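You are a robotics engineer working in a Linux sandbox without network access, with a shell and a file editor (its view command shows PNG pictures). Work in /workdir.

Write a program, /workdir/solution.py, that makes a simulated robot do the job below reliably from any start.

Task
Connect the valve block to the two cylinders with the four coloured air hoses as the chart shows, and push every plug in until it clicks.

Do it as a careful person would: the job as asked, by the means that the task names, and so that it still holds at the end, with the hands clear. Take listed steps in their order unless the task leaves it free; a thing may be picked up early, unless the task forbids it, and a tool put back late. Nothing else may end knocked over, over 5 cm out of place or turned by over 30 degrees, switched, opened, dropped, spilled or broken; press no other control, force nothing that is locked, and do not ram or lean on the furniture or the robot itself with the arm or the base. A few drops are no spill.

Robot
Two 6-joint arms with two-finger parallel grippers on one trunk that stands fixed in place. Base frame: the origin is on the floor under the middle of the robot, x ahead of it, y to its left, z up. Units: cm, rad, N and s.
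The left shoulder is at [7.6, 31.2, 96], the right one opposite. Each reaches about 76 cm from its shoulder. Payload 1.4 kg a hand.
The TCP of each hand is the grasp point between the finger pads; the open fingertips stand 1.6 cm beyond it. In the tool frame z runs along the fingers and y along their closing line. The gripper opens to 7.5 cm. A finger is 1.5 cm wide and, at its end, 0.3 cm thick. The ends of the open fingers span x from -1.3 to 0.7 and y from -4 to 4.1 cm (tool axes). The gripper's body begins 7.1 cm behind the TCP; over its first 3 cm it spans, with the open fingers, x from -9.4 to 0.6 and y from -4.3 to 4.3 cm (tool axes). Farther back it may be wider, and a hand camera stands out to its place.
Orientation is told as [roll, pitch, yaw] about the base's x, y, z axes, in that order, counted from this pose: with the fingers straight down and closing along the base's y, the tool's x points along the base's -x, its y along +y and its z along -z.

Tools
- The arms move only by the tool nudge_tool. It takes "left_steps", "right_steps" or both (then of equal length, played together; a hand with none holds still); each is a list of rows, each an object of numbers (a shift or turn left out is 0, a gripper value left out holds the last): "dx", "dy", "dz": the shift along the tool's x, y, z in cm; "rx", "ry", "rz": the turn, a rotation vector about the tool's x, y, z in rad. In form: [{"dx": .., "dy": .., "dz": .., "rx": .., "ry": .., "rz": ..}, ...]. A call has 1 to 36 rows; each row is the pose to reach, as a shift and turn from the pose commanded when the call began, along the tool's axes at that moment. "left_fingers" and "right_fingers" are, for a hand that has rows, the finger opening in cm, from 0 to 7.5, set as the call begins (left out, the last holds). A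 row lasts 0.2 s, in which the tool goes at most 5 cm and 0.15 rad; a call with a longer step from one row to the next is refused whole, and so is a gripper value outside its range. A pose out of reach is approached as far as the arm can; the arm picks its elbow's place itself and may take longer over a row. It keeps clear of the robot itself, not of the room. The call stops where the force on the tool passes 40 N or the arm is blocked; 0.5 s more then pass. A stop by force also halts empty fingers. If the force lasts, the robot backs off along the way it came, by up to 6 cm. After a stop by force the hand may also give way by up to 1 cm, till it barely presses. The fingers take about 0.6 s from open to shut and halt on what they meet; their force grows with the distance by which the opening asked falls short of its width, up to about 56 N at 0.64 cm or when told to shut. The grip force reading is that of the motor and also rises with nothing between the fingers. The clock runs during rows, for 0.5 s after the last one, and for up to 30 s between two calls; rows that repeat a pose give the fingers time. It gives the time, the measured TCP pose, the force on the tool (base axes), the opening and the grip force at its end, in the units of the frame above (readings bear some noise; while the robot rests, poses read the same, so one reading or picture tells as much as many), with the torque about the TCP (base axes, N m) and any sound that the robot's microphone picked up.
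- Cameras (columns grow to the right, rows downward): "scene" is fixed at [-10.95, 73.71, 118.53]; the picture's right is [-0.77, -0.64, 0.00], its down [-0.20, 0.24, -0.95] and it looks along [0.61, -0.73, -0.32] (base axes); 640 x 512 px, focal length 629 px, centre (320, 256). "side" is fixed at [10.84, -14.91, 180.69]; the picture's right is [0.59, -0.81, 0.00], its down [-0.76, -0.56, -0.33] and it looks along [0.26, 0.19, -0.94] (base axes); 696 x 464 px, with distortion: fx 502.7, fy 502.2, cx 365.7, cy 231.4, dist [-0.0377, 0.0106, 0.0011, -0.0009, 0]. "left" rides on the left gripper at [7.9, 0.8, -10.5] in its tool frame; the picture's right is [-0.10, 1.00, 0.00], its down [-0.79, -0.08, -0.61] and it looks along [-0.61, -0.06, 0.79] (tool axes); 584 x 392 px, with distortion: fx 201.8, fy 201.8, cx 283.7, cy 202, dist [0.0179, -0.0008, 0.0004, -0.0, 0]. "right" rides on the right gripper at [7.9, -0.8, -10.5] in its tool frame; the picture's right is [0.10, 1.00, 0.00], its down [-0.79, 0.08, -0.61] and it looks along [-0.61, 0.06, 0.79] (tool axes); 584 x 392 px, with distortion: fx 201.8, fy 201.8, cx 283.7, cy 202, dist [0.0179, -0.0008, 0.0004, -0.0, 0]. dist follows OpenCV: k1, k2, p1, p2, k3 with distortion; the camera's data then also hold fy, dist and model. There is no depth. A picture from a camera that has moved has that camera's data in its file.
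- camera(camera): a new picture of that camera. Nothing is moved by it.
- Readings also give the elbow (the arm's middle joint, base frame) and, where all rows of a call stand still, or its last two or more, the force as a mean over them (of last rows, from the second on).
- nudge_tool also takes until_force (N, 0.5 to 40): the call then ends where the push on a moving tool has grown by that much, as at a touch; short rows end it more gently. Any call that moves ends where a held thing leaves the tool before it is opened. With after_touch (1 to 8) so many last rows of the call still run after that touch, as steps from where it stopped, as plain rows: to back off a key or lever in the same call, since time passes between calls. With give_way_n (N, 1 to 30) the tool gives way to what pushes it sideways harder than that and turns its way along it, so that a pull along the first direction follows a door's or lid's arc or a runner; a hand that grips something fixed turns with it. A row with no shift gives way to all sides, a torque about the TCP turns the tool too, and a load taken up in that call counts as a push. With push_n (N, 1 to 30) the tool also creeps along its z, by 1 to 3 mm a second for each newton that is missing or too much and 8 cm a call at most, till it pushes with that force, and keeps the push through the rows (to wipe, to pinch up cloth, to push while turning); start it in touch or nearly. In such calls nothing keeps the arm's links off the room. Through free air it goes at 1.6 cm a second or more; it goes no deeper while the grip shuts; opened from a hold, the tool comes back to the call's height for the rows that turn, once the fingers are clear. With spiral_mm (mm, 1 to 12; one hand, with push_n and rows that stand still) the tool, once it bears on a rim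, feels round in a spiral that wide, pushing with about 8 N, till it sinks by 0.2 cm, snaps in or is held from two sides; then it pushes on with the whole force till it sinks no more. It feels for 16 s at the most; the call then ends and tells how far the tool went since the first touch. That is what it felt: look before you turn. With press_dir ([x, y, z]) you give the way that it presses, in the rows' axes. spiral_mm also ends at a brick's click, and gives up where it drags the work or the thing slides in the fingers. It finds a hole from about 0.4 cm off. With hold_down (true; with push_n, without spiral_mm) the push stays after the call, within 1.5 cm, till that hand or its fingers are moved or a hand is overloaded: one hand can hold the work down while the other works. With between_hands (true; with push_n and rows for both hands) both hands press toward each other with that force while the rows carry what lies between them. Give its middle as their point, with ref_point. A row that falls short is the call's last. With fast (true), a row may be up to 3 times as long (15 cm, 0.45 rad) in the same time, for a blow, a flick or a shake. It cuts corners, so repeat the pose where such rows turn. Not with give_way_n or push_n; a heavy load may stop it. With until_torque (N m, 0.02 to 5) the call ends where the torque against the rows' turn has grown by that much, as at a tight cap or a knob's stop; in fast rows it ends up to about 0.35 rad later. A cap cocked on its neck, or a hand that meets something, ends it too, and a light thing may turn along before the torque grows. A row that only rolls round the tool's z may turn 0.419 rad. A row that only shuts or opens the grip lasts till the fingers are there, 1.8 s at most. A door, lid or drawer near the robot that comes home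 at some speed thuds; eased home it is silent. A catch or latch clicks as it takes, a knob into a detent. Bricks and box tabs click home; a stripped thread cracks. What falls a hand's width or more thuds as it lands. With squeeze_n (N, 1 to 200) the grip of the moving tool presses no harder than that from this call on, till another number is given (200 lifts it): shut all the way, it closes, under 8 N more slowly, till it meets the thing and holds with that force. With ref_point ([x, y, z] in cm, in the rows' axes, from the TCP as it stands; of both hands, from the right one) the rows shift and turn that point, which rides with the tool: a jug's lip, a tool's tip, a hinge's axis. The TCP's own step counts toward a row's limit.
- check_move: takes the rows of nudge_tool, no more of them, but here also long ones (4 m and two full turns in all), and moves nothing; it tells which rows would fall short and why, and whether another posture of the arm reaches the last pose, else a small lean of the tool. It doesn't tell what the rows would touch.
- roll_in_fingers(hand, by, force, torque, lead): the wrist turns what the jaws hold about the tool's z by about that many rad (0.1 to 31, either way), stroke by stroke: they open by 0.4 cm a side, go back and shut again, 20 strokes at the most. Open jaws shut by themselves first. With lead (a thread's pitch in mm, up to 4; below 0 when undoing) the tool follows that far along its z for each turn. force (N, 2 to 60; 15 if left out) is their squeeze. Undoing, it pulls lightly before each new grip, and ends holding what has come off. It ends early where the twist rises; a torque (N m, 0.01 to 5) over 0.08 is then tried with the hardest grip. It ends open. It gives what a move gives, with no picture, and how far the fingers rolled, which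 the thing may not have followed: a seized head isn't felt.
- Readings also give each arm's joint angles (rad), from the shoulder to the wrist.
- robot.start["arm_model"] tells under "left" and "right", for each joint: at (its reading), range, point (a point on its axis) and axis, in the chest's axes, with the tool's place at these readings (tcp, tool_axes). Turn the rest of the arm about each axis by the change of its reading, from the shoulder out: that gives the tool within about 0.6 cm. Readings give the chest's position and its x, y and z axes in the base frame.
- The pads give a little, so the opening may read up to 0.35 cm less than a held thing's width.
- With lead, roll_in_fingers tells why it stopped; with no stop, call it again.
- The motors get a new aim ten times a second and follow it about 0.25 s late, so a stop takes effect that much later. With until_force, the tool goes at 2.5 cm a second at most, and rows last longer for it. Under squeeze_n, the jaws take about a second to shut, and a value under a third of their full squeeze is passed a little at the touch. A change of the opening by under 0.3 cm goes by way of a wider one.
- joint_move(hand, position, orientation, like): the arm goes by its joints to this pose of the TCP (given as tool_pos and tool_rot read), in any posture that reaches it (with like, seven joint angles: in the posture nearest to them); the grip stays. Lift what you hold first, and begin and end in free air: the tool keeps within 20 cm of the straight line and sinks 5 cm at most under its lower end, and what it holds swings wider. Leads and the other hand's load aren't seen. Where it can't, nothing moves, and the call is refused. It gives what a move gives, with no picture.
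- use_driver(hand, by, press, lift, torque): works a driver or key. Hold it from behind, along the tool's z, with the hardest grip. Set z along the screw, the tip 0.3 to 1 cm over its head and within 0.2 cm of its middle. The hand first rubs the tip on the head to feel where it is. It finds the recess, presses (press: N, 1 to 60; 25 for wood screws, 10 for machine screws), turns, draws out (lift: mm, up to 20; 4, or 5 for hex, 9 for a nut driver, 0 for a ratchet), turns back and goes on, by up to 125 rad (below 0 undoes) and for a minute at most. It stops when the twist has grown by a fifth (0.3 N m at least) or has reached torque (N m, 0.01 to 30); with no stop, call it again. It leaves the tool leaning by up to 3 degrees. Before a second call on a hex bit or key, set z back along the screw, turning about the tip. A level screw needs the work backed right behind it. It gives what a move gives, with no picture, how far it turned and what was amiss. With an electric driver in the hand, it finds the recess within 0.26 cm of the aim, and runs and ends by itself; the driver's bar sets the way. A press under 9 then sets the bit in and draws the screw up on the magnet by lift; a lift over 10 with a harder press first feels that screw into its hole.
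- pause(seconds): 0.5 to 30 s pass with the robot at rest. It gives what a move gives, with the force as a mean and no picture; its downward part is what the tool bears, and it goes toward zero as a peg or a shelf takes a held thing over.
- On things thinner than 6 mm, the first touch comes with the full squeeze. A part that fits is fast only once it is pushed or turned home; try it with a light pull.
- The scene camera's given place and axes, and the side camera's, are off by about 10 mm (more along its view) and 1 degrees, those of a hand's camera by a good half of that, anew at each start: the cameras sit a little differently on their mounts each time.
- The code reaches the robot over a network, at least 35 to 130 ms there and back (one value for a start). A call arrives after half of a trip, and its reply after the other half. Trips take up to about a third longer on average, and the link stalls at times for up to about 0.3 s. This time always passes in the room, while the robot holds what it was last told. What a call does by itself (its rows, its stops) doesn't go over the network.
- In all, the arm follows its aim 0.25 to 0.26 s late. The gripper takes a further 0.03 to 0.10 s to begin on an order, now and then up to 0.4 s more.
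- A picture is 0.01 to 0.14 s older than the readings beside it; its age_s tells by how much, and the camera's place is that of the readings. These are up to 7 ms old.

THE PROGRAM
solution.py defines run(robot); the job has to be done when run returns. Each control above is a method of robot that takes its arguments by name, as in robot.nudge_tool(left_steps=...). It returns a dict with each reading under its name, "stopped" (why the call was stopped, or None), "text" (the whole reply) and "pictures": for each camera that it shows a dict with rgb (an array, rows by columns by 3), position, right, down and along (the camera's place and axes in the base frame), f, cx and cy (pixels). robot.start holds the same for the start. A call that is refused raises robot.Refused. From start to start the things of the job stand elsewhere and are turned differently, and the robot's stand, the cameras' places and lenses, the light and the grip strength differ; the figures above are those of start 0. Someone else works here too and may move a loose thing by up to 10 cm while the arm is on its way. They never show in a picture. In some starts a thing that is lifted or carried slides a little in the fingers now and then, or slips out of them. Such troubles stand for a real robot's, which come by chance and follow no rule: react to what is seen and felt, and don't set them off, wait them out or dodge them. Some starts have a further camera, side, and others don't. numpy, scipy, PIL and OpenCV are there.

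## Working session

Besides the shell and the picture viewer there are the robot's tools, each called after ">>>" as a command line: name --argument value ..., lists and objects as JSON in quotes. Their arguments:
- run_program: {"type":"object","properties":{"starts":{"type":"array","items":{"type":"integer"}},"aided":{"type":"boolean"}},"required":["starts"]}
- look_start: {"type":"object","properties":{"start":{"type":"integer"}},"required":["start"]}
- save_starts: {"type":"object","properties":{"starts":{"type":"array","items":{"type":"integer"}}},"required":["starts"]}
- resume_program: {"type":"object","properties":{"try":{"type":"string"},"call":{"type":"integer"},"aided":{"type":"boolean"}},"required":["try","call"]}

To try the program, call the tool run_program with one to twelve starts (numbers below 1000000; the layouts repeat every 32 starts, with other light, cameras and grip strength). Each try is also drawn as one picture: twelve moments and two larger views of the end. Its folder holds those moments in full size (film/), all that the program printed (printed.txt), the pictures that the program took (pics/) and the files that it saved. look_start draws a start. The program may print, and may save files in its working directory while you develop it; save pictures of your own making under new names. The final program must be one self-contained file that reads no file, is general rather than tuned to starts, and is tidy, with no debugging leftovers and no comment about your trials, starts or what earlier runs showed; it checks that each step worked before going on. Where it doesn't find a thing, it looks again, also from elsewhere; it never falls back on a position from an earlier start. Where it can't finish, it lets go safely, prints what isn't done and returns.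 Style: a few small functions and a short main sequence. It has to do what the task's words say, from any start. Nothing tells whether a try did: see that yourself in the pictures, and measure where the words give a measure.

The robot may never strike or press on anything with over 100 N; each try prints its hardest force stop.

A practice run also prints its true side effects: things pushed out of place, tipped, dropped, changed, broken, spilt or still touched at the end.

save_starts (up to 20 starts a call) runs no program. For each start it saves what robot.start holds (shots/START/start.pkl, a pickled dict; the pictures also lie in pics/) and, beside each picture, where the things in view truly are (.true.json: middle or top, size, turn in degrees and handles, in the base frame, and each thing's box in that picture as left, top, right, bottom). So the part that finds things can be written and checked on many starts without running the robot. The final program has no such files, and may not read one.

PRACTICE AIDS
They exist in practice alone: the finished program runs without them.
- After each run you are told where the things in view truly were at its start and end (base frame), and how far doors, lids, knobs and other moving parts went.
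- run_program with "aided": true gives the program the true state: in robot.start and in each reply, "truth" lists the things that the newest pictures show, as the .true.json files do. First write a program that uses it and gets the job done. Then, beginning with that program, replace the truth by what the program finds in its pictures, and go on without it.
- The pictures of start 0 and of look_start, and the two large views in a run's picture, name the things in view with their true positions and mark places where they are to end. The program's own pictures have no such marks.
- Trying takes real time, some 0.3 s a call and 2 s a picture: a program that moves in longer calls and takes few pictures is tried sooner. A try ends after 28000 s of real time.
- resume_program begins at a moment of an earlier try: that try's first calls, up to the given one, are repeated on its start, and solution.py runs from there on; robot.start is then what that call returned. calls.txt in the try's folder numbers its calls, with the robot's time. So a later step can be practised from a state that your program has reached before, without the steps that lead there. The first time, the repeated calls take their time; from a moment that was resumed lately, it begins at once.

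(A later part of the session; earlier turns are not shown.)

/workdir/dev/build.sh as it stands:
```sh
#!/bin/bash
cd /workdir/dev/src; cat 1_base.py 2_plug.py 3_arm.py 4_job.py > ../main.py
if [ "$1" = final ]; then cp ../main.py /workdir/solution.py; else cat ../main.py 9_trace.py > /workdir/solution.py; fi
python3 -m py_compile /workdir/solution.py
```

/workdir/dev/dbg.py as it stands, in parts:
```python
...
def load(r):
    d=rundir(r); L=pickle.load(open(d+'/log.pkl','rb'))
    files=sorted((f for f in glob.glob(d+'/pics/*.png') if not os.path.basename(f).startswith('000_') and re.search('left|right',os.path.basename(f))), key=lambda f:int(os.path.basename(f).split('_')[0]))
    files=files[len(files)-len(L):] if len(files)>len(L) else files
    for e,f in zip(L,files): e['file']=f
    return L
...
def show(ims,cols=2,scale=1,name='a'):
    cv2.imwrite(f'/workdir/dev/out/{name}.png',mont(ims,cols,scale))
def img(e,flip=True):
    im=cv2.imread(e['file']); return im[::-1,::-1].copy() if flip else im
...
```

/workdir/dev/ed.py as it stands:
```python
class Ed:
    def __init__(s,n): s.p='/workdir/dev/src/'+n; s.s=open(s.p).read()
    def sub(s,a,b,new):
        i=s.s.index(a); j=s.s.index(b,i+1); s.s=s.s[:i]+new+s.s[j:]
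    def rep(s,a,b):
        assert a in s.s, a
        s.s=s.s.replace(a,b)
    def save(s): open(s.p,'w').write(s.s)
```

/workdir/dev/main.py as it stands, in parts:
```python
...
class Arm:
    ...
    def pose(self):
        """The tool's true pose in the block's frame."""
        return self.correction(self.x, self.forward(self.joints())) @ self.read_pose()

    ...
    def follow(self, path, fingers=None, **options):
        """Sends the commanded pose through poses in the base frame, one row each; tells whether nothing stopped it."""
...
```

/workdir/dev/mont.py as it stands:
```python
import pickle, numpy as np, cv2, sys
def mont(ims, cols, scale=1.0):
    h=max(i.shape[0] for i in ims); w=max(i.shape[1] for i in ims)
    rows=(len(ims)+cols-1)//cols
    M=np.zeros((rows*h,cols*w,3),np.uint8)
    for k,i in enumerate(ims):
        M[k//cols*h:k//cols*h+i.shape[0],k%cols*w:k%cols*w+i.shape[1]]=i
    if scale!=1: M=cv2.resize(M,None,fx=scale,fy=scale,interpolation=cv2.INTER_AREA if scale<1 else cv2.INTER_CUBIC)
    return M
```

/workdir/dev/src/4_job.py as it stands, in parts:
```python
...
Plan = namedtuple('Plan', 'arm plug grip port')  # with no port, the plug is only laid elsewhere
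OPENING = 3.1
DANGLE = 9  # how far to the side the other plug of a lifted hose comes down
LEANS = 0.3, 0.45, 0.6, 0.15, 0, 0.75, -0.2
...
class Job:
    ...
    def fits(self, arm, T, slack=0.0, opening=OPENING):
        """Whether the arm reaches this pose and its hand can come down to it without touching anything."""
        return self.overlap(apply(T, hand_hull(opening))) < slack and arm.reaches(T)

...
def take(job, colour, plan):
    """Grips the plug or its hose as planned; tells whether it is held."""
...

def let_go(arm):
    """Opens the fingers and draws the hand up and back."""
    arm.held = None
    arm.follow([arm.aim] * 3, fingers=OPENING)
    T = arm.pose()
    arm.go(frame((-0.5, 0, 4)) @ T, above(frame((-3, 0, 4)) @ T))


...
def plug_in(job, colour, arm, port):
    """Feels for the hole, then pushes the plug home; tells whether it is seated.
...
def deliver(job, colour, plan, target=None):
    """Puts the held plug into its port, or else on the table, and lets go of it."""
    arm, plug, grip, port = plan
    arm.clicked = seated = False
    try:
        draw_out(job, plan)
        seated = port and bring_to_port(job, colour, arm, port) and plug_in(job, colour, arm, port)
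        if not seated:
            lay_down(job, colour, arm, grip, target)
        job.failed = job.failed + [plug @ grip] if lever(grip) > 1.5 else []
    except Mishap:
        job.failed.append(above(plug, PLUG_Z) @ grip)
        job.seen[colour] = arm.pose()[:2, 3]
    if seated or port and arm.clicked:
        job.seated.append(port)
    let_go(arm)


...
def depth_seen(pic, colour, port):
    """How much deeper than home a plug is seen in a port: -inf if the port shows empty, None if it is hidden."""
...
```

>>> run_program --starts '[119,122,125,112,113,99,102,104,111,126,127,121]'

```text
start 119: the program ran to its end; ended at 667 s after 388 calls; force stops 0; side effects: none; picture: runs/037_start119/film.png
truly, at the start (base frame, cm): red air hose middle [55.3, -39.1, 74.8]; red plug middle [67.4, -35.8, 74.9], turned 21.0 degrees; red plug middle [66.9, -41.9, 74.9], turned 17.0 degrees; yellow air hose middle [55.0, 19.4, 74.9]; yellow plug middle [60.9, 16.7, 74.9], turned -168.0 degrees; yellow plug middle [62.1, 10.7, 74.9], turned 9.0 degrees; blue air hose middle [46.4, -36.6, 74.4]; blue plug middle [55.9, -28.8, 74.9], turned 23.0 degrees; blue plug middle [58.4, -34.4, 74.9], turned 26.0 degrees; green air hose middle [37.9, 46.8, 74.4]; green plug middle [49.9, 44.2, 74.9], turned -27.0 degrees; green plug middle [47.1, 38.7, 74.9], turned -25.0 degrees
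truly, at the end (base frame, cm): red air hose middle [35.2, 6.7, 77.3]; red plug middle [46.9, 11.2, 78.5], turned -90.0 degrees; red plug middle [46.9, 4.3, 78.5], turned -6.0 degrees; yellow air hose middle [37.5, -8.1, 76.7]; yellow plug middle [46.9, 0.0, 78.5], turned -61.0 degrees; yellow plug middle [46.9, -20.8, 78.4], turned -8.0 degrees; blue air hose middle [36.1, 6.2, 77.0]; blue plug middle [46.9, 16.8, 78.5], turned -54.0 degrees; blue plug middle [46.9, -4.1, 78.5], turned 70.0 degrees; green air hose middle [35.2, -11.7, 76.5]; green plug middle [46.9, -8.3, 78.5], turned -32.0 degrees; green plug middle [46.9, -15.2, 78.5], turned -5.0 degrees
All eight plugs clicked home.
real 987 cpu 82

start 122: the program ran to its end; ended at 508 s after 311 calls; force stops 0; side effects: none; picture: runs/037_start122/film.png
truly, at the start (base frame, cm): red air hose middle [46.6, -54.5, 74.4]; red plug middle [56.6, -47.5, 74.9], turned 21.0 degrees; red plug middle [58.8, -53.3, 74.9], turned 21.0 degrees; yellow air hose middle [57.4, 19.2, 74.4]; yellow plug middle [69.6, 19.3, 74.9], turned -14.0 degrees; yellow plug middle [68.1, 13.3, 74.9], turned -12.0 degrees; blue air hose middle [44.1, -41.4, 74.4]; blue plug middle [54.9, -35.7, 74.9], turned 12.0 degrees; blue plug middle [56.3, -41.7, 74.9], turned 16.0 degrees; green air hose middle [45.5, 33.3, 74.4]; green plug middle [57.7, 32.0, 74.9], turned -21.0 degrees; green plug middle [55.6, 26.2, 74.9], turned -19.0 degrees
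truly, at the end (base frame, cm): red air hose middle [35.2, -2.3, 76.8]; red plug middle [46.9, 1.2, 78.5], turned -113.0 degrees; red plug middle [46.9, -5.7, 78.5], turned 114.0 degrees; yellow air hose middle [36.3, -20.3, 76.4]; yellow plug middle [46.9, -9.9, 78.5], turned 32.0 degrees; yellow plug middle [46.9, -30.8, 78.5], turned 84.0 degrees; blue air hose middle [36.2, -3.6, 76.7]; blue plug middle [46.9, 6.8, 78.5], turned -81.0 degrees; blue plug middle [46.9, -14.1, 78.5], turned 33.0 degrees; green air hose middle [35.2, -21.8, 76.5]; green plug middle [46.7, -18.3, 78.5], turned 53.0 degrees; green plug middle [46.9, -25.2, 78.5], turned 141.0 degrees
All eight plugs clicked home.
real 731 cpu 57

start 125: the program ran to its end; ended at 464 s after 279 calls; force stops 0; side effects: none; picture: runs/037_start125/film.png
truly, at the start (base frame, cm): red air hose middle [35.1, -33.8, 74.9]; red plug middle [46.9, -31.3, 74.9], turned 177.0 degrees; red plug middle [47.1, -36.1, 74.9], turned -179.0 degrees; yellow air hose middle [47.2, 20.9, 74.4]; yellow plug middle [56.3, 27.1, 74.9], turned 42.0 degrees; yellow plug middle [59.9, 22.1, 74.9], turned -8.0 degrees; blue air hose middle [42.1, -31.9, 74.4]; blue plug middle [52.3, -25.5, 74.9], turned 0.0 degrees; blue plug middle [54.9, -32.3, 74.9], turned -3.0 degrees; green air hose middle [58.7, 33.1, 74.4]; green plug middle [70.9, 34.3, 74.9], turned -10.0 degrees; green plug middle [69.9, 28.2, 74.9], turned -8.0 degrees
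truly, at the end (base frame, cm): red air hose middle [35.2, 7.7, 76.6]; red plug middle [46.9, 11.2, 78.5], turned 128.0 degrees; red plug middle [46.9, 4.3, 78.5], turned 10.0 degrees; yellow air hose middle [36.7, -9.2, 76.4]; yellow plug middle [46.9, 0.0, 78.5], turned -19.0 degrees; yellow plug middle [46.9, -20.8, 78.5], turned 71.0 degrees; blue air hose middle [36.3, 6.3, 76.7]; blue plug middle [46.9, 16.8, 78.5], turned -85.0 degrees; blue plug middle [46.9, -4.1, 78.5], turned 73.0 degrees; green air hose middle [35.1, -11.5, 76.5]; green plug middle [46.9, -8.3, 78.5], turned -66.0 degrees; green plug middle [46.8, -15.2, 78.5], turned -1.0 degrees
All eight plugs clicked home.
real 638 cpu 49

start 112: the program ran to its end; ended at 637 s after 372 calls; force stops 0; side effects: none; picture: runs/037_start112/film.png
truly, at the start (base frame, cm): red air hose middle [48.3, -34.4, 74.8]; red plug middle [59.0, -38.0, 75.2], turned 171.0 degrees; red plug middle [56.3, -42.9, 74.9], turned -133.0 degrees; yellow air hose middle [41.3, 22.2, 74.4]; yellow plug middle [51.9, 28.3, 74.9], turned 15.0 degrees; yellow plug middle [53.5, 22.3, 74.9], turned 18.0 degrees; blue air hose middle [45.7, -35.3, 74.9]; blue plug middle [54.6, -26.8, 74.9], turned -159.0 degrees; blue plug middle [57.3, -31.7, 74.9], turned -149.0 degrees; green air hose middle [32.2, 41.4, 74.4]; green plug middle [44.5, 42.3, 74.9], turned -10.0 degrees; green plug middle [43.3, 36.2, 74.9], turned -10.0 degrees
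truly, at the end (base frame, cm): red air hose middle [35.2, 7.8, 77.3]; red plug middle [46.9, 4.3, 78.5], turned -146.0 degrees; red plug middle [46.9, 11.2, 78.5], turned 88.0 degrees; yellow air hose middle [36.3, -10.4, 76.4]; yellow plug middle [46.9, 0.1, 78.5], turned -39.0 degrees; yellow plug middle [46.9, -20.8, 78.5], turned 37.0 degrees; blue air hose middle [36.2, 6.3, 76.9]; blue plug middle [46.9, 16.8, 78.5], turned -83.0 degrees; blue plug middle [46.9, -4.1, 78.5], turned 60.0 degrees; green air hose middle [35.2, -11.8, 76.5]; green plug middle [46.9, -8.3, 78.5], turned -35.0 degrees; green plug middle [46.9, -15.2, 78.5], turned 1.0 degrees
All eight plugs clicked home.
real 926 cpu 72

start 113: the program ran to its end; ended at 471 s after 274 calls; force stops 0; side effects: none; picture: runs/037_start113/film.png
truly, at the start (base frame, cm): red air hose middle [42.5, -46.4, 74.4]; red plug middle [54.5, -46.2, 74.9], turned -21.0 degrees; red plug middle [53.6, -51.9, 74.9], turned -14.0 degrees; yellow air hose middle [40.0, 18.0, 74.4]; yellow plug middle [51.0, 23.5, 74.9], turned 12.0 degrees; yellow plug middle [52.3, 17.4, 74.9], turned 14.0 degrees; blue air hose middle [40.2, -33.3, 74.6]; blue plug middle [51.5, -32.1, 75.1], turned -166.0 degrees; blue plug middle [51.1, -37.2, 74.9], turned 179.0 degrees; green air hose middle [44.5, 37.9, 74.4]; green plug middle [56.8, 39.2, 74.9], turned -9.0 degrees; green plug middle [55.8, 33.0, 74.9], turned -7.0 degrees
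truly, at the end (base frame, cm): red air hose middle [35.2, 2.7, 76.8]; red plug middle [46.9, 6.2, 78.5], turned 91.0 degrees; red plug middle [46.9, -0.7, 78.5], turned 47.0 degrees; yellow air hose middle [36.3, -15.4, 76.4]; yellow plug middle [46.9, -4.9, 78.5], turned -42.0 degrees; yellow plug middle [46.9, -25.8, 78.5], turned 76.0 degrees; blue air hose middle [36.3, 1.4, 77.0]; blue plug middle [46.9, -9.1, 78.5], turned -130.0 degrees; blue plug middle [46.9, 11.8, 78.5], turned 94.0 degrees; green air hose middle [35.2, -16.7, 76.4]; green plug middle [46.9, -13.3, 78.5], turned -1.0 degrees; green plug middle [46.9, -20.2, 78.5], turned 49.0 degrees
All eight plugs clicked home.
real 672 cpu 49

start 99: the program ran to its end; ended at 478 s after 297 calls; force stops 0; side effects: none; picture: runs/037_start99/film.png
truly, at the start (base frame, cm): red air hose middle [57.9, -39.0, 74.9]; red plug middle [70.6, -37.5, 74.9], turned 15.0 degrees; red plug middle [68.2, -43.3, 74.9], turned -106.0 degrees; yellow air hose middle [46.3, 24.1, 74.4]; yellow plug middle [58.6, 22.0, 74.9], turned -17.0 degrees; yellow plug middle [55.7, 16.5, 74.9], turned -10.0 degrees; blue air hose middle [45.7, -37.7, 74.4]; blue plug middle [55.2, -29.9, 74.9], turned 23.0 degrees; blue plug middle [57.8, -35.6, 74.9], turned 1.0 degrees; green air hose middle [51.2, 33.3, 74.4]; green plug middle [63.3, 34.4, 74.9], turned -23.0 degrees; green plug middle [62.6, 28.2, 74.9], turned -16.0 degrees
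truly, at the end (base frame, cm): red air hose middle [35.7, 0.0, 77.7]; red plug middle [46.9, 6.2, 78.5], turned -93.0 degrees; red plug middle [46.9, -0.7, 78.5], turned -27.0 degrees; yellow air hose middle [36.3, -15.3, 76.3]; yellow plug middle [46.9, -4.9, 78.5], turned -13.0 degrees; yellow plug middle [46.9, -25.8, 78.5], turned 10.0 degrees; blue air hose middle [36.2, 1.4, 76.7]; blue plug middle [46.9, 11.8, 78.5], turned -68.0 degrees; blue plug middle [46.9, -9.1, 78.5], turned 44.0 degrees; green air hose middle [35.2, -16.8, 76.5]; green plug middle [46.9, -13.3, 78.5], turned -63.0 degrees; green plug middle [46.9, -20.2, 78.5], turned -90.0 degrees
All eight plugs clicked home.
real 712 cpu 50

start 102: the program ran to its end; ended at 480 s after 295 calls; force stops 0; side effects: none; picture: runs/037_start102/film.png
truly, at the start (base frame, cm): red air hose middle [55.2, -18.1, 75.1]; red plug middle [66.8, -15.6, 74.9], turned -176.0 degrees; red plug middle [66.9, -21.8, 74.9], turned 21.0 degrees; yellow air hose middle [44.0, 37.1, 74.4]; yellow plug middle [56.3, 38.1, 74.9], turned -10.0 degrees; yellow plug middle [55.2, 32.0, 74.9], turned -7.0 degrees; blue air hose middle [40.0, -19.0, 74.4]; blue plug middle [52.1, -17.2, 74.9], turned -4.0 degrees; blue plug middle [51.4, -23.4, 74.9], turned -3.0 degrees; green air hose middle [43.7, 47.9, 74.4]; green plug middle [55.7, 50.3, 74.9], turned -4.0 degrees; green plug middle [55.4, 44.1, 74.9], turned -2.0 degrees
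truly, at the end (base frame, cm): red air hose middle [35.3, 18.5, 77.3]; red plug middle [46.9, 21.2, 78.5], turned -93.0 degrees; red plug middle [46.9, 14.3, 78.5], turned -79.0 degrees; yellow air hose middle [36.3, -0.4, 76.4]; yellow plug middle [46.9, 10.1, 78.5], turned -3.0 degrees; yellow plug middle [46.9, -10.8, 78.5], turned 50.0 degrees; blue air hose middle [36.2, 16.3, 76.9]; blue plug middle [46.9, 26.8, 78.5], turned -88.0 degrees; blue plug middle [46.9, 5.9, 78.5], turned -24.0 degrees; green air hose middle [35.2, -1.7, 76.5]; green plug middle [46.9, 1.7, 78.5], turned -58.0 degrees; green plug middle [46.9, -5.2, 78.5], turned 25.0 degrees
All eight plugs clicked home.
real 678 cpu 53

start 104: the program ran to its end; ended at 448 s after 274 calls; force stops 0; side effects: none; picture: runs/037_start104/film.png
truly, at the start (base frame, cm): red air hose middle [46.8, -42.3, 74.4]; red plug middle [58.7, -39.2, 74.9], turned 0.0 degrees; red plug middle [58.7, -45.4, 74.9], turned 0.0 degrees; yellow air hose middle [37.7, 21.8, 74.4]; yellow plug middle [48.9, 26.9, 74.9], turned 32.0 degrees; yellow plug middle [49.9, 20.9, 74.9], turned 13.0 degrees; blue air hose middle [44.0, -26.0, 74.4]; blue plug middle [56.2, -24.3, 74.9], turned 0.0 degrees; blue plug middle [55.3, -30.4, 74.9], turned -7.0 degrees; green air hose middle [56.6, 28.4, 74.4]; green plug middle [67.4, 29.6, 74.9], turned 26.0 degrees; green plug middle [68.5, 23.5, 74.9], turned -29.0 degrees
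truly, at the end (base frame, cm): red air hose middle [35.2, 7.8, 76.7]; red plug middle [46.9, 11.2, 78.5], turned 89.0 degrees; red plug middle [46.9, 4.3, 78.5], turned 55.0 degrees; yellow air hose middle [36.3, -10.3, 76.3]; yellow plug middle [46.9, 0.1, 78.5], turned 54.0 degrees; yellow plug middle [46.9, -20.8, 78.5], turned -5.0 degrees; blue air hose middle [36.2, 6.1, 76.7]; blue plug middle [46.9, 16.8, 78.5], turned 80.0 degrees; blue plug middle [46.9, -4.1, 78.5], turned 81.0 degrees; green air hose middle [36.1, -8.2, 76.8]; green plug middle [46.9, -8.3, 78.5], turned -36.0 degrees; green plug middle [46.9, -15.2, 78.5], turned 82.0 degrees
All eight plugs clicked home.
real 649 cpu 50

start 111: the program ran to its end; ended at 501 s after 312 calls; force stops 0; side effects: none; picture: runs/037_start111/film.png
truly, at the start (base frame, cm): red air hose middle [58.9, -39.3, 74.4]; red plug middle [70.0, -34.3, 74.9], turned 10.0 degrees; red plug middle [71.1, -40.4, 74.9], turned 10.0 degrees; yellow air hose middle [38.4, 26.3, 74.4]; yellow plug middle [50.7, 27.0, 74.9], turned 12.0 degrees; yellow plug middle [49.5, 21.0, 74.9], turned -8.0 degrees; blue air hose middle [34.0, -27.7, 74.4]; blue plug middle [46.2, -26.3, 74.9], turned -9.0 degrees; blue plug middle [45.3, -32.4, 74.9], turned -6.0 degrees; green air hose middle [50.7, 32.4, 74.4]; green plug middle [61.6, 28.0, 74.9], turned -29.0 degrees; green plug middle [58.6, 22.6, 74.9], turned -55.0 degrees
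truly, at the end (base frame, cm): red air hose middle [35.1, 7.7, 77.0]; red plug middle [46.9, 11.2, 78.5], turned -97.0 degrees; red plug middle [46.9, 4.3, 78.5], turned -144.0 degrees; yellow air hose middle [36.3, -10.3, 76.7]; yellow plug middle [46.9, -20.8, 78.5], turned -93.0 degrees; yellow plug middle [46.9, 0.1, 78.5], turned -139.0 degrees; blue air hose middle [36.2, 6.2, 77.0]; blue plug middle [46.9, 16.8, 78.5], turned -84.0 degrees; blue plug middle [46.9, -4.1, 78.5], turned -123.0 degrees; green air hose middle [35.4, -10.2, 76.4]; green plug middle [46.9, -8.3, 78.5], turned -48.0 degrees; green plug middle [46.9, -15.2, 78.5], turned 50.0 degrees
All eight plugs clicked home.
real 719 cpu 51

start 126: the program ran to its end; ended at 454 s after 274 calls; force stops 0; side effects: none; picture: runs/037_start126/film.png
truly, at the start (base frame, cm): red air hose middle [53.5, -43.3, 74.4]; red plug middle [64.9, -38.7, 74.9], turned 8.0 degrees; red plug middle [65.7, -44.9, 74.9], turned 8.0 degrees; yellow air hose middle [35.4, 21.8, 74.4]; yellow plug middle [44.7, 29.8, 74.9], turned 26.0 degrees; yellow plug middle [47.4, 24.2, 74.9], turned 29.0 degrees; blue air hose middle [32.4, -29.4, 74.4]; blue plug middle [40.6, -20.3, 74.9], turned 33.0 degrees; blue plug middle [44.0, -25.4, 74.9], turned 36.0 degrees; green air hose middle [56.2, 42.3, 74.4]; green plug middle [67.6, 37.7, 74.9], turned -37.0 degrees; green plug middle [63.9, 32.8, 74.9], turned -35.0 degrees
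truly, at the end (base frame, cm): red air hose middle [35.2, 7.6, 76.7]; red plug middle [46.9, 11.2, 78.5], turned -94.0 degrees; red plug middle [46.9, 4.3, 78.5], turned 80.0 degrees; yellow air hose middle [36.3, -10.3, 76.4]; yellow plug middle [46.9, 0.1, 78.5], turned 16.0 degrees; yellow plug middle [46.9, -20.8, 78.5], turned 41.0 degrees; blue air hose middle [36.2, 6.3, 76.7]; blue plug middle [46.9, 16.8, 78.5], turned -55.0 degrees; blue plug middle [46.9, -4.1, 78.5], turned 37.0 degrees; green air hose middle [35.2, -11.7, 76.5]; green plug middle [46.9, -8.3, 78.5], turned -17.0 degrees; green plug middle [46.9, -15.2, 78.5], turned -22.0 degrees
All eight plugs clicked home.
real 636 cpu 48

start 127: the program ran to its end; ended at 437 s after 274 calls; force stops 0; side effects: none; picture: runs/037_start127/film.png
truly, at the start (base frame, cm): red air hose middle [38.6, -48.3, 74.4]; red plug middle [49.4, -42.6, 74.9], turned 14.0 degrees; red plug middle [50.8, -48.6, 74.9], turned 14.0 degrees; yellow air hose middle [41.8, 29.3, 74.4]; yellow plug middle [53.9, 27.3, 74.9], turned -24.0 degrees; yellow plug middle [51.3, 21.6, 74.9], turned -22.0 degrees; blue air hose middle [33.4, -28.4, 74.4]; blue plug middle [43.1, -20.9, 74.9], turned 22.0 degrees; blue plug middle [45.5, -26.6, 74.9], turned 25.0 degrees; green air hose middle [40.8, 40.8, 74.4]; green plug middle [53.0, 39.9, 74.9], turned -19.0 degrees; green plug middle [51.0, 34.1, 74.9], turned -18.0 degrees
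truly, at the end (base frame, cm): red air hose middle [35.2, 7.8, 76.8]; red plug middle [46.9, 11.2, 78.5], turned -137.0 degrees; red plug middle [46.9, 4.3, 78.5], turned 50.0 degrees; yellow air hose middle [36.3, -10.3, 76.4]; yellow plug middle [46.9, 0.1, 78.5], turned -69.0 degrees; yellow plug middle [46.9, -20.8, 78.5], turned 54.0 degrees; blue air hose middle [36.2, 6.3, 76.7]; blue plug middle [46.9, 16.8, 78.5], turned -7.0 degrees; blue plug middle [46.9, -4.1, 78.5], turned 72.0 degrees; green air hose middle [35.2, -11.8, 76.5]; green plug middle [46.9, -8.3, 78.5], turned -68.0 degrees; green plug middle [46.9, -15.2, 78.5], turned 168.0 degrees
All eight plugs clicked home.
real 619 cpu 47

start 121: the program ran to its end; ended at 442 s after 274 calls; force stops 0; side effects: none; picture: runs/037_start121/film.png
truly, at the start (base frame, cm): red air hose middle [41.5, -39.8, 74.4]; red plug middle [53.7, -39.8, 74.9], turned -14.0 degrees; red plug middle [52.2, -45.8, 74.9], turned -14.0 degrees; yellow air hose middle [44.1, 20.4, 74.4]; yellow plug middle [53.1, 28.2, 74.9], turned 33.0 degrees; yellow plug middle [56.4, 23.0, 74.9], turned 11.0 degrees; blue air hose middle [44.7, -24.6, 74.4]; blue plug middle [56.8, -28.1, 74.9], turned -22.0 degrees; blue plug middle [53.1, -33.1, 74.9], turned -34.0 degrees; green air hose middle [42.5, 36.1, 74.4]; green plug middle [53.5, 41.5, 74.9], turned 11.0 degrees; green plug middle [54.8, 35.5, 74.9], turned 13.0 degrees
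truly, at the end (base frame, cm): red air hose middle [35.2, 7.7, 76.8]; red plug middle [46.9, 11.2, 78.5], turned -99.0 degrees; red plug middle [46.9, 4.3, 78.5], turned -76.0 degrees; yellow air hose middle [36.4, -9.8, 76.4]; yellow plug middle [46.9, 0.1, 78.5], turned 11.0 degrees; yellow plug middle [46.9, -20.8, 78.5], turned 64.0 degrees; blue air hose middle [36.3, 5.9, 76.8]; blue plug middle [46.9, 16.8, 78.5], turned -88.0 degrees; blue plug middle [46.9, -4.1, 78.5], turned -62.0 degrees; green air hose middle [35.2, -11.8, 76.6]; green plug middle [46.9, -8.3, 78.5], turned -67.0 degrees; green plug middle [46.9, -15.2, 78.5], turned -153.0 degrees
All eight plugs clicked home.
real 623 cpu 47
```

```bash
cd /workdir; grep -h "!!" runs/037*/trace.txt | grep -v "None snap" | cut -c1-220; echo; grep "~~" runs/037*/trace.txt | sed 's/runs.037_//; s/.trace.txt//' | cut -c1-150 | head -30; echo; grep -c "~~" runs/037*/trace.txt | tr '\n' ' ' | sed 's/runs.037_//g; s/.trace.txt//g'; echo;  grep "take.*False$\|take.*-> False\|MISHAP\|plug_in.*False" runs/037*/trace.txt | sed 's/runs.037_//; s/.trace.txt//' | cut -c1-150
```

```text
116   182    !! ['let_go'] stopped in row 6 (right hand): the held thing left the tool; the commanded pose is now the measured one thud


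start102:0 start104:0 start111:0 start112:0 start113:0 start119:0 start121:0 start122:0 start125:0 start126:0 start127:0 start99:0 
start119:262   460  take  red Plan(left <-3.9 14.8 0.94 y13 p-1> lean 0.75 turn False at -0.5,0.0 B) -> False 
start119:278   479  plug_in  red left B -> False 
start125:217   356  take  green Plan(left <21.8 36.4 0.95 y-8 p-3> lean 0.75 turn False at -0.5,0.0 4) -> False 
```

View /workdir/runs/037_start119/film.png

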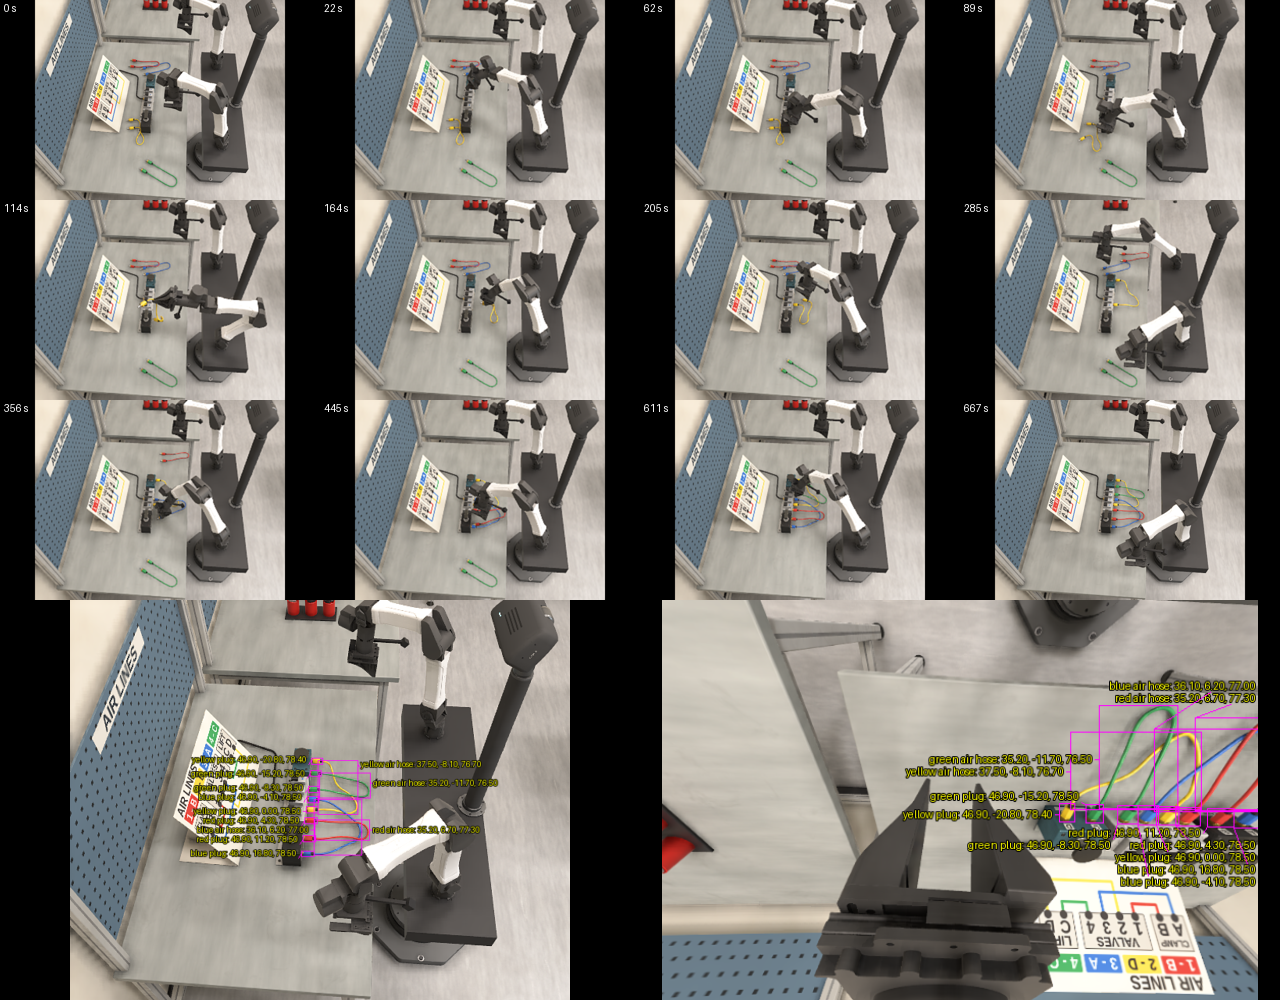

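```bash
cd /workdir; f=$(grep -l thud runs/037*/trace.txt); echo $f; awk '$1>=98 && $1<=135' $f | grep -v "free_plugs\|crowding\|study\|plan_step" | cut -c1-170; echo; awk '$1>=250 && $1<=282' runs/037_start119/trace.txt | grep -v "free_plugs\|crowding\|study\|plan_step" | cut -c1-150; grep -c thud runs/03[013]*/trace.txt | grep -v ":0"
```

```text
runs/037_start112/trace.txt
 99   151   locate  red -> [pic35/2 [<8.0 -40.4 0.88 y-54 p-0> <10.5 -35.9 1.00 y-10 p5>]] 
101   154    refind pic36/0 red <8.0 -40.4 0.88 y-54 p-0> 1 -> <8.0 -40.2 0.90 y-52 p-1> 
103   155    refind pic37/0 red <8.0 -40.2 0.90 y-52 p-1> 1 -> <8.1 -40.5 0.91 y-53 p-1> 
105   156    refind pic38/0 red <8.1 -40.5 0.91 y-53 p0> 0 -> <8.1 -40.6 0.86 y-53 p-0> 
108   161   take  red Plan(right <8.0 -40.4 0.88 y-54 p-0> lean 0.30 turn False at -0.3,0.0 None) -> True 
109   163   draw_out  Plan(right <8.0 -40.4 0.88 y-54 p-0> lean 0.30 turn False at -0.3,0.0 None) -> None 
109   163    rest_place  red right <-0.3 0.0 0.70 y180 p-17> [-4 -48.00] -> <-4.0 -48.0 1.10 y0 p0> 
113   176    swing right <-4.3 -48.0 6.00 y180 p-17> -48.00 -> None 
114   178   lay_down  red right <-0.3 0.0 0.70 y180 p-17> [-4 -48.00] -> None 
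116   182    !! ['let_go'] stopped in row 6 (right hand): the held thing left the tool; the commanded pose is now the measured one thud
116   182   let_go right -> None 
116   182  set_aside  red [  7.56 -27.53] -> None 
118   184  locate  blue -> [pic39/5 [<11.1 -29.7 0.97 y74 p3> <7.3 -28.3 1.04 y67 p7>]] 
120   188   refind pic40/0 blue <11.1 -29.7 0.97 y74 p3> 1 -> <11.3 -30.1 1.15 y71 p-2> 
122   189   refind pic41/0 blue <11.3 -30.1 1.15 y71 p-2> 1 -> <11.3 -29.8 0.99 y72 p-2> 
124   191   refind pic42/0 blue <11.3 -29.8 0.99 y72 p0> 0 -> <11.3 -29.7 0.95 y72 p-0> 
128   195   measure_held right blue True -> pic43/0 held [ 0.63  0.03 -0.67] pitch -0.1 w 1.92
128   195  take  blue Plan(right <11.1 -29.7 0.97 y74 p3> lean 0.65 turn False at -0.5,0.0 3) -> True 
129   197  draw_out  Plan(right <11.1 -29.7 0.97 y74 p3> lean 0.65 turn False at -0.5,0.0 3) -> None 
133   213   swing right <-8.5 -2.1 12.00 y180 p-37> 1.40 -> None 
135   217  bring_to_port  blue right 3 -> True 

250   446  locate  red -> [pic74/10 [<-3.9 14.8 0.94 y13 p-1>]] 
252   449   refind pic75/10 red <-3.9 14.8 0.94 y13 p-1> 1 -> <-4.1 14.8 1.06 y14 p-0> 
254   450   refind pic76/7 red <-4.1 14.8 1.06 y14 p-0> 1 -> <-4.2 14.7 1.12 y14 p-0> 
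256   451   refind pic77/6 red <-4.2 14.7 1.12 y14 p0> 0 -> <-4.7 14.7 1.21 y14 p-0> 
260   456   measure_held left red True -> None held [ 0.51  0.   -0.65] pitch -5.7 w 1.9
262   460   let_go left -> None 
262   460  take  red Plan(left <-3.9 14.8 0.94 y13 p-1> lean 0.75 turn False at -0.5,0.0 B) -> False 
264   462  locate  red -> [pic79/13 [<-3.8 14.8 0.93 y13 p1>]] 
266   465   refind pic80/10 red <-3.8 14.8 0.93 y13 p1> 1 -> <-3.9 14.8 1.00 y13 p1> 
268   467   refind pic81/7 red <-3.9 14.8 1.00 y13 p1> 1 -> <-4.0 14.8 1.00 y14 p2> 
270   468   refind pic82/3 red <-4.0 14.8 1.00 y14 p0> 0 -> <-4.5 14.8 1.28 y14 p-0> 
274   473   measure_held left red True -> pic83/4 held [ 1.27 -0.07 -1.15] pitch 0.0 w 1.87
274   473  take  red Plan(left <-3.8 14.8 0.93 y13 p1> lean 0.65 turn False at -0.5,0.0 B) -> True 
275   476  draw_out  Plan(left <-3.8 14.8 0.93 y13 p1> lean 0.65 turn False at -0.5,0.0 B) -> None 
276   478   carry left <-9.2 13.3 6.65 y-180 p-37> -> None 
276   478  bring_to_port  red left B -> True 
278   479    measure_held left red -> None held [ 1.27 -0.07 -1.15] pitch 0.0 w 1.87
278   479   tip_in_port left red B -> None 
278   479  plug_in  red left B -> False 
278   479   rest_place  red left <-0.5 0.0 0.70 y180 p-37> None -> <-4.6 10.6 1.10 y0 p0> 
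279   482   carry left <-5.1 10.6 6.00 y180 p-37> -> None 
280   483  lay_down  red left <-0.5 0.0 0.70 y180 p-37> None -> None 
282   487  let_go left -> None 
runs/030_start0/trace.txt:1
runs/030_start9/trace.txt:1
runs/031_start15/trace.txt:1
runs/033_start46/trace.txt:1
```

```bash
cd /workdir; grep -B2 -A1 thud runs/03[013]*/trace.txt | sed 's/runs.//; s/.trace.txt//' | cut -c1-190; cat > dev/q.py <<'E'
from dbg import *
L=load((37,112))
show([img(L[k]) for k in (35,38,39)]+[img([e for e in L if e['n']>200 and e['stack'][-1:]==['study']][0])],2,1.1)
E
cd dev; python3 q.py; sed -n 112,118p ../runs/037_start112/calls.txt
```

```text
030_start0-139   217  draw_out  Plan(right <8.2 -26.0 0.86 y-19 p0> lean 0.30 turn False at -0.3,0.0 None) -> None 
030_start0-139   217   rest_place  blue right <-0.3 0.0 0.70 y180 p-17> None -> <-4.0 -31.0 1.10 y0 p0> 
030_start0:140   220    !! ['swing'] stopped in row 9 (right hand): the held thing left the tool; the commanded pose is now the measured one thud
030_start0-140   220 MISHAP in lay_down
--
030_start9- 49    63  take  yellow Plan(left <12.6 30.8 0.94 y-27 p-3> lean 0.65 turn False at -0.5,0.0 2) -> True 
030_start9- 50    65  draw_out  Plan(left <12.6 30.8 0.94 y-27 p-3> lean 0.65 turn False at -0.5,0.0 2) -> None 
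030_start9: 51    70    !! ['swing'] None thud
030_start9- 54    79   swing left <-8.8 2.1 12.00 y-180 p-37> -1.38 -> None 
--
031_start15-192   298  take  red Plan(right <22.3 -38.2 1.01 y9 p-1> lean 0.75 turn False at -0.5,0.0 1) -> True 
031_start15-193   301  draw_out  Plan(right <22.3 -38.2 1.01 y9 p-1> lean 0.75 turn False at -0.5,0.0 1) -> None 
031_start15:194   306    !! ['swing'] stopped in row 20 (right hand): the held thing left the tool; the commanded pose is now the measured one thud
031_start15-194   306 MISHAP in bring_to_port
--
033_start46-261   431  take  green Plan(left <0.4 41.6 0.91 y-7 p2> lean 0.65 turn False at -0.5,0.0 4) -> True 
033_start46-262   434  draw_out  Plan(left <0.4 41.6 0.91 y-7 p2> lean 0.65 turn False at -0.5,0.0 4) -> None 
033_start46:263   436    !! ['swing'] stopped in row 8 (left hand): the held thing left the tool; the commanded pose is now the measured one thud
033_start46-263   436 MISHAP in bring_to_port
112 172.8 s nudge_tool
113 176.4 s nudge_tool
114 178.0 s nudge_tool
115 179.6 s nudge_tool
116 181.6 s nudge_tool
117 184.0 s nudge_tool
118 184.0 s camera
```

View /workdir/dev/out/a.png

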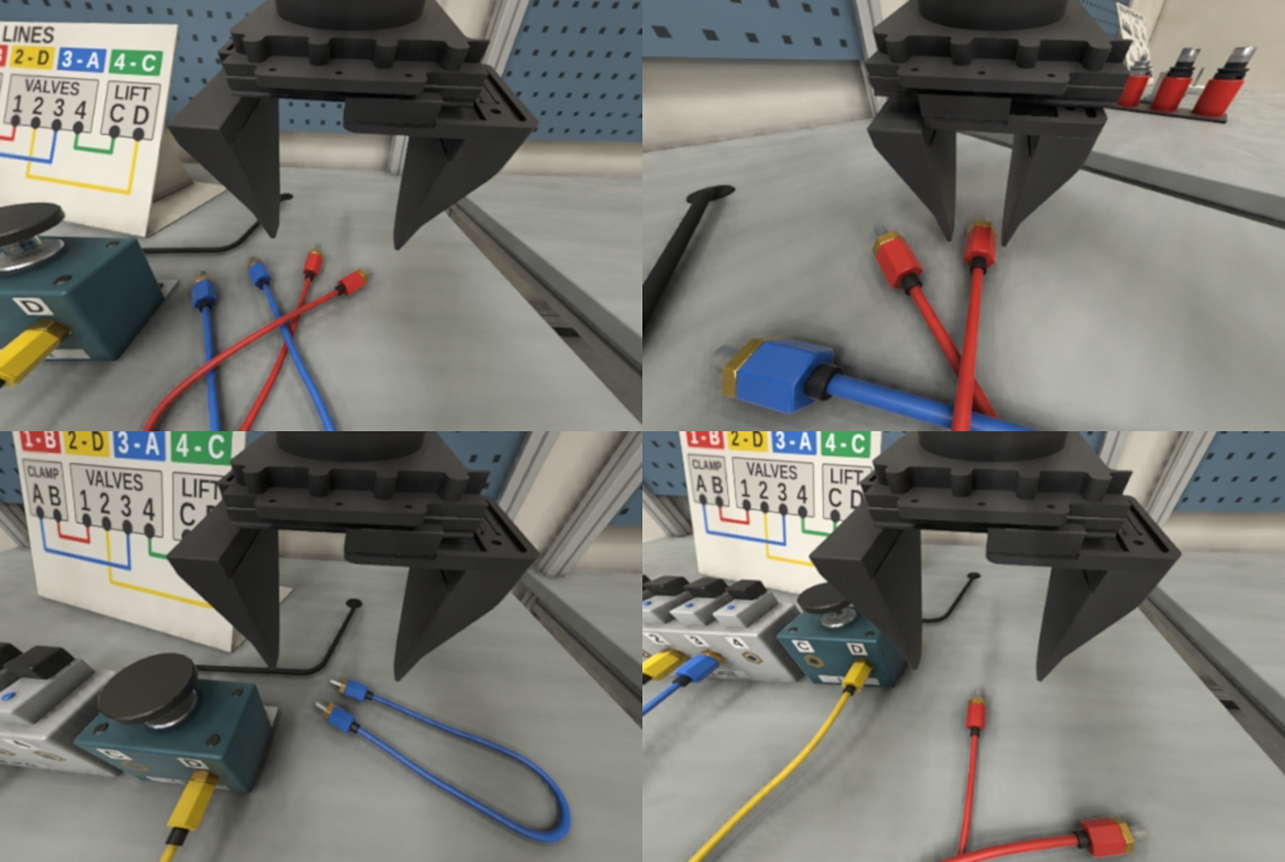

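```bash
cd /workdir/dev; cat > q.py <<'E'
from ed import Ed
e=Ed('4_job.py')
e.rep("OPENING = 3.1\n","OPENING, WIDE = 3.1, 4.8  # the fingers' opening between two plugs, and where there is room\n")
e.rep("def let_go(arm):","def let_go(arm, opening=OPENING):")
e.rep("    arm.follow([arm.aim] * 3, fingers=OPENING)","    arm.follow([arm.aim] * 3, fingers=opening)")
e.rep('''        job.seated.append(port)
    let_go(arm)
''','''        job.seated.append(port)
    let_go(arm, WIDE if port not in job.seated and job.fits(arm, arm.pose(), 0.15, WIDE) else OPENING)
''')
e.save()
E
python3 q.py; ./build.sh; cp main.py keep/v8.py
cat > chk.sh <<'E'
#!/bin/bash
cd /workdir; r=$(printf %03d $1)
grep "!!\|~~\|take.*-> False\|MISHAP\|plug_in.*False\|depth_seen.*-> -[i1-9]" runs/$r*/trace.txt | grep -v "None snap" | sed "s/runs.${r}_start//; s/.trace.txt//; s/; the comm.*one//; s/turn False at//" | cut -c1-${2:-140}
E
chmod +x chk.sh
```

```text
(no output)
```

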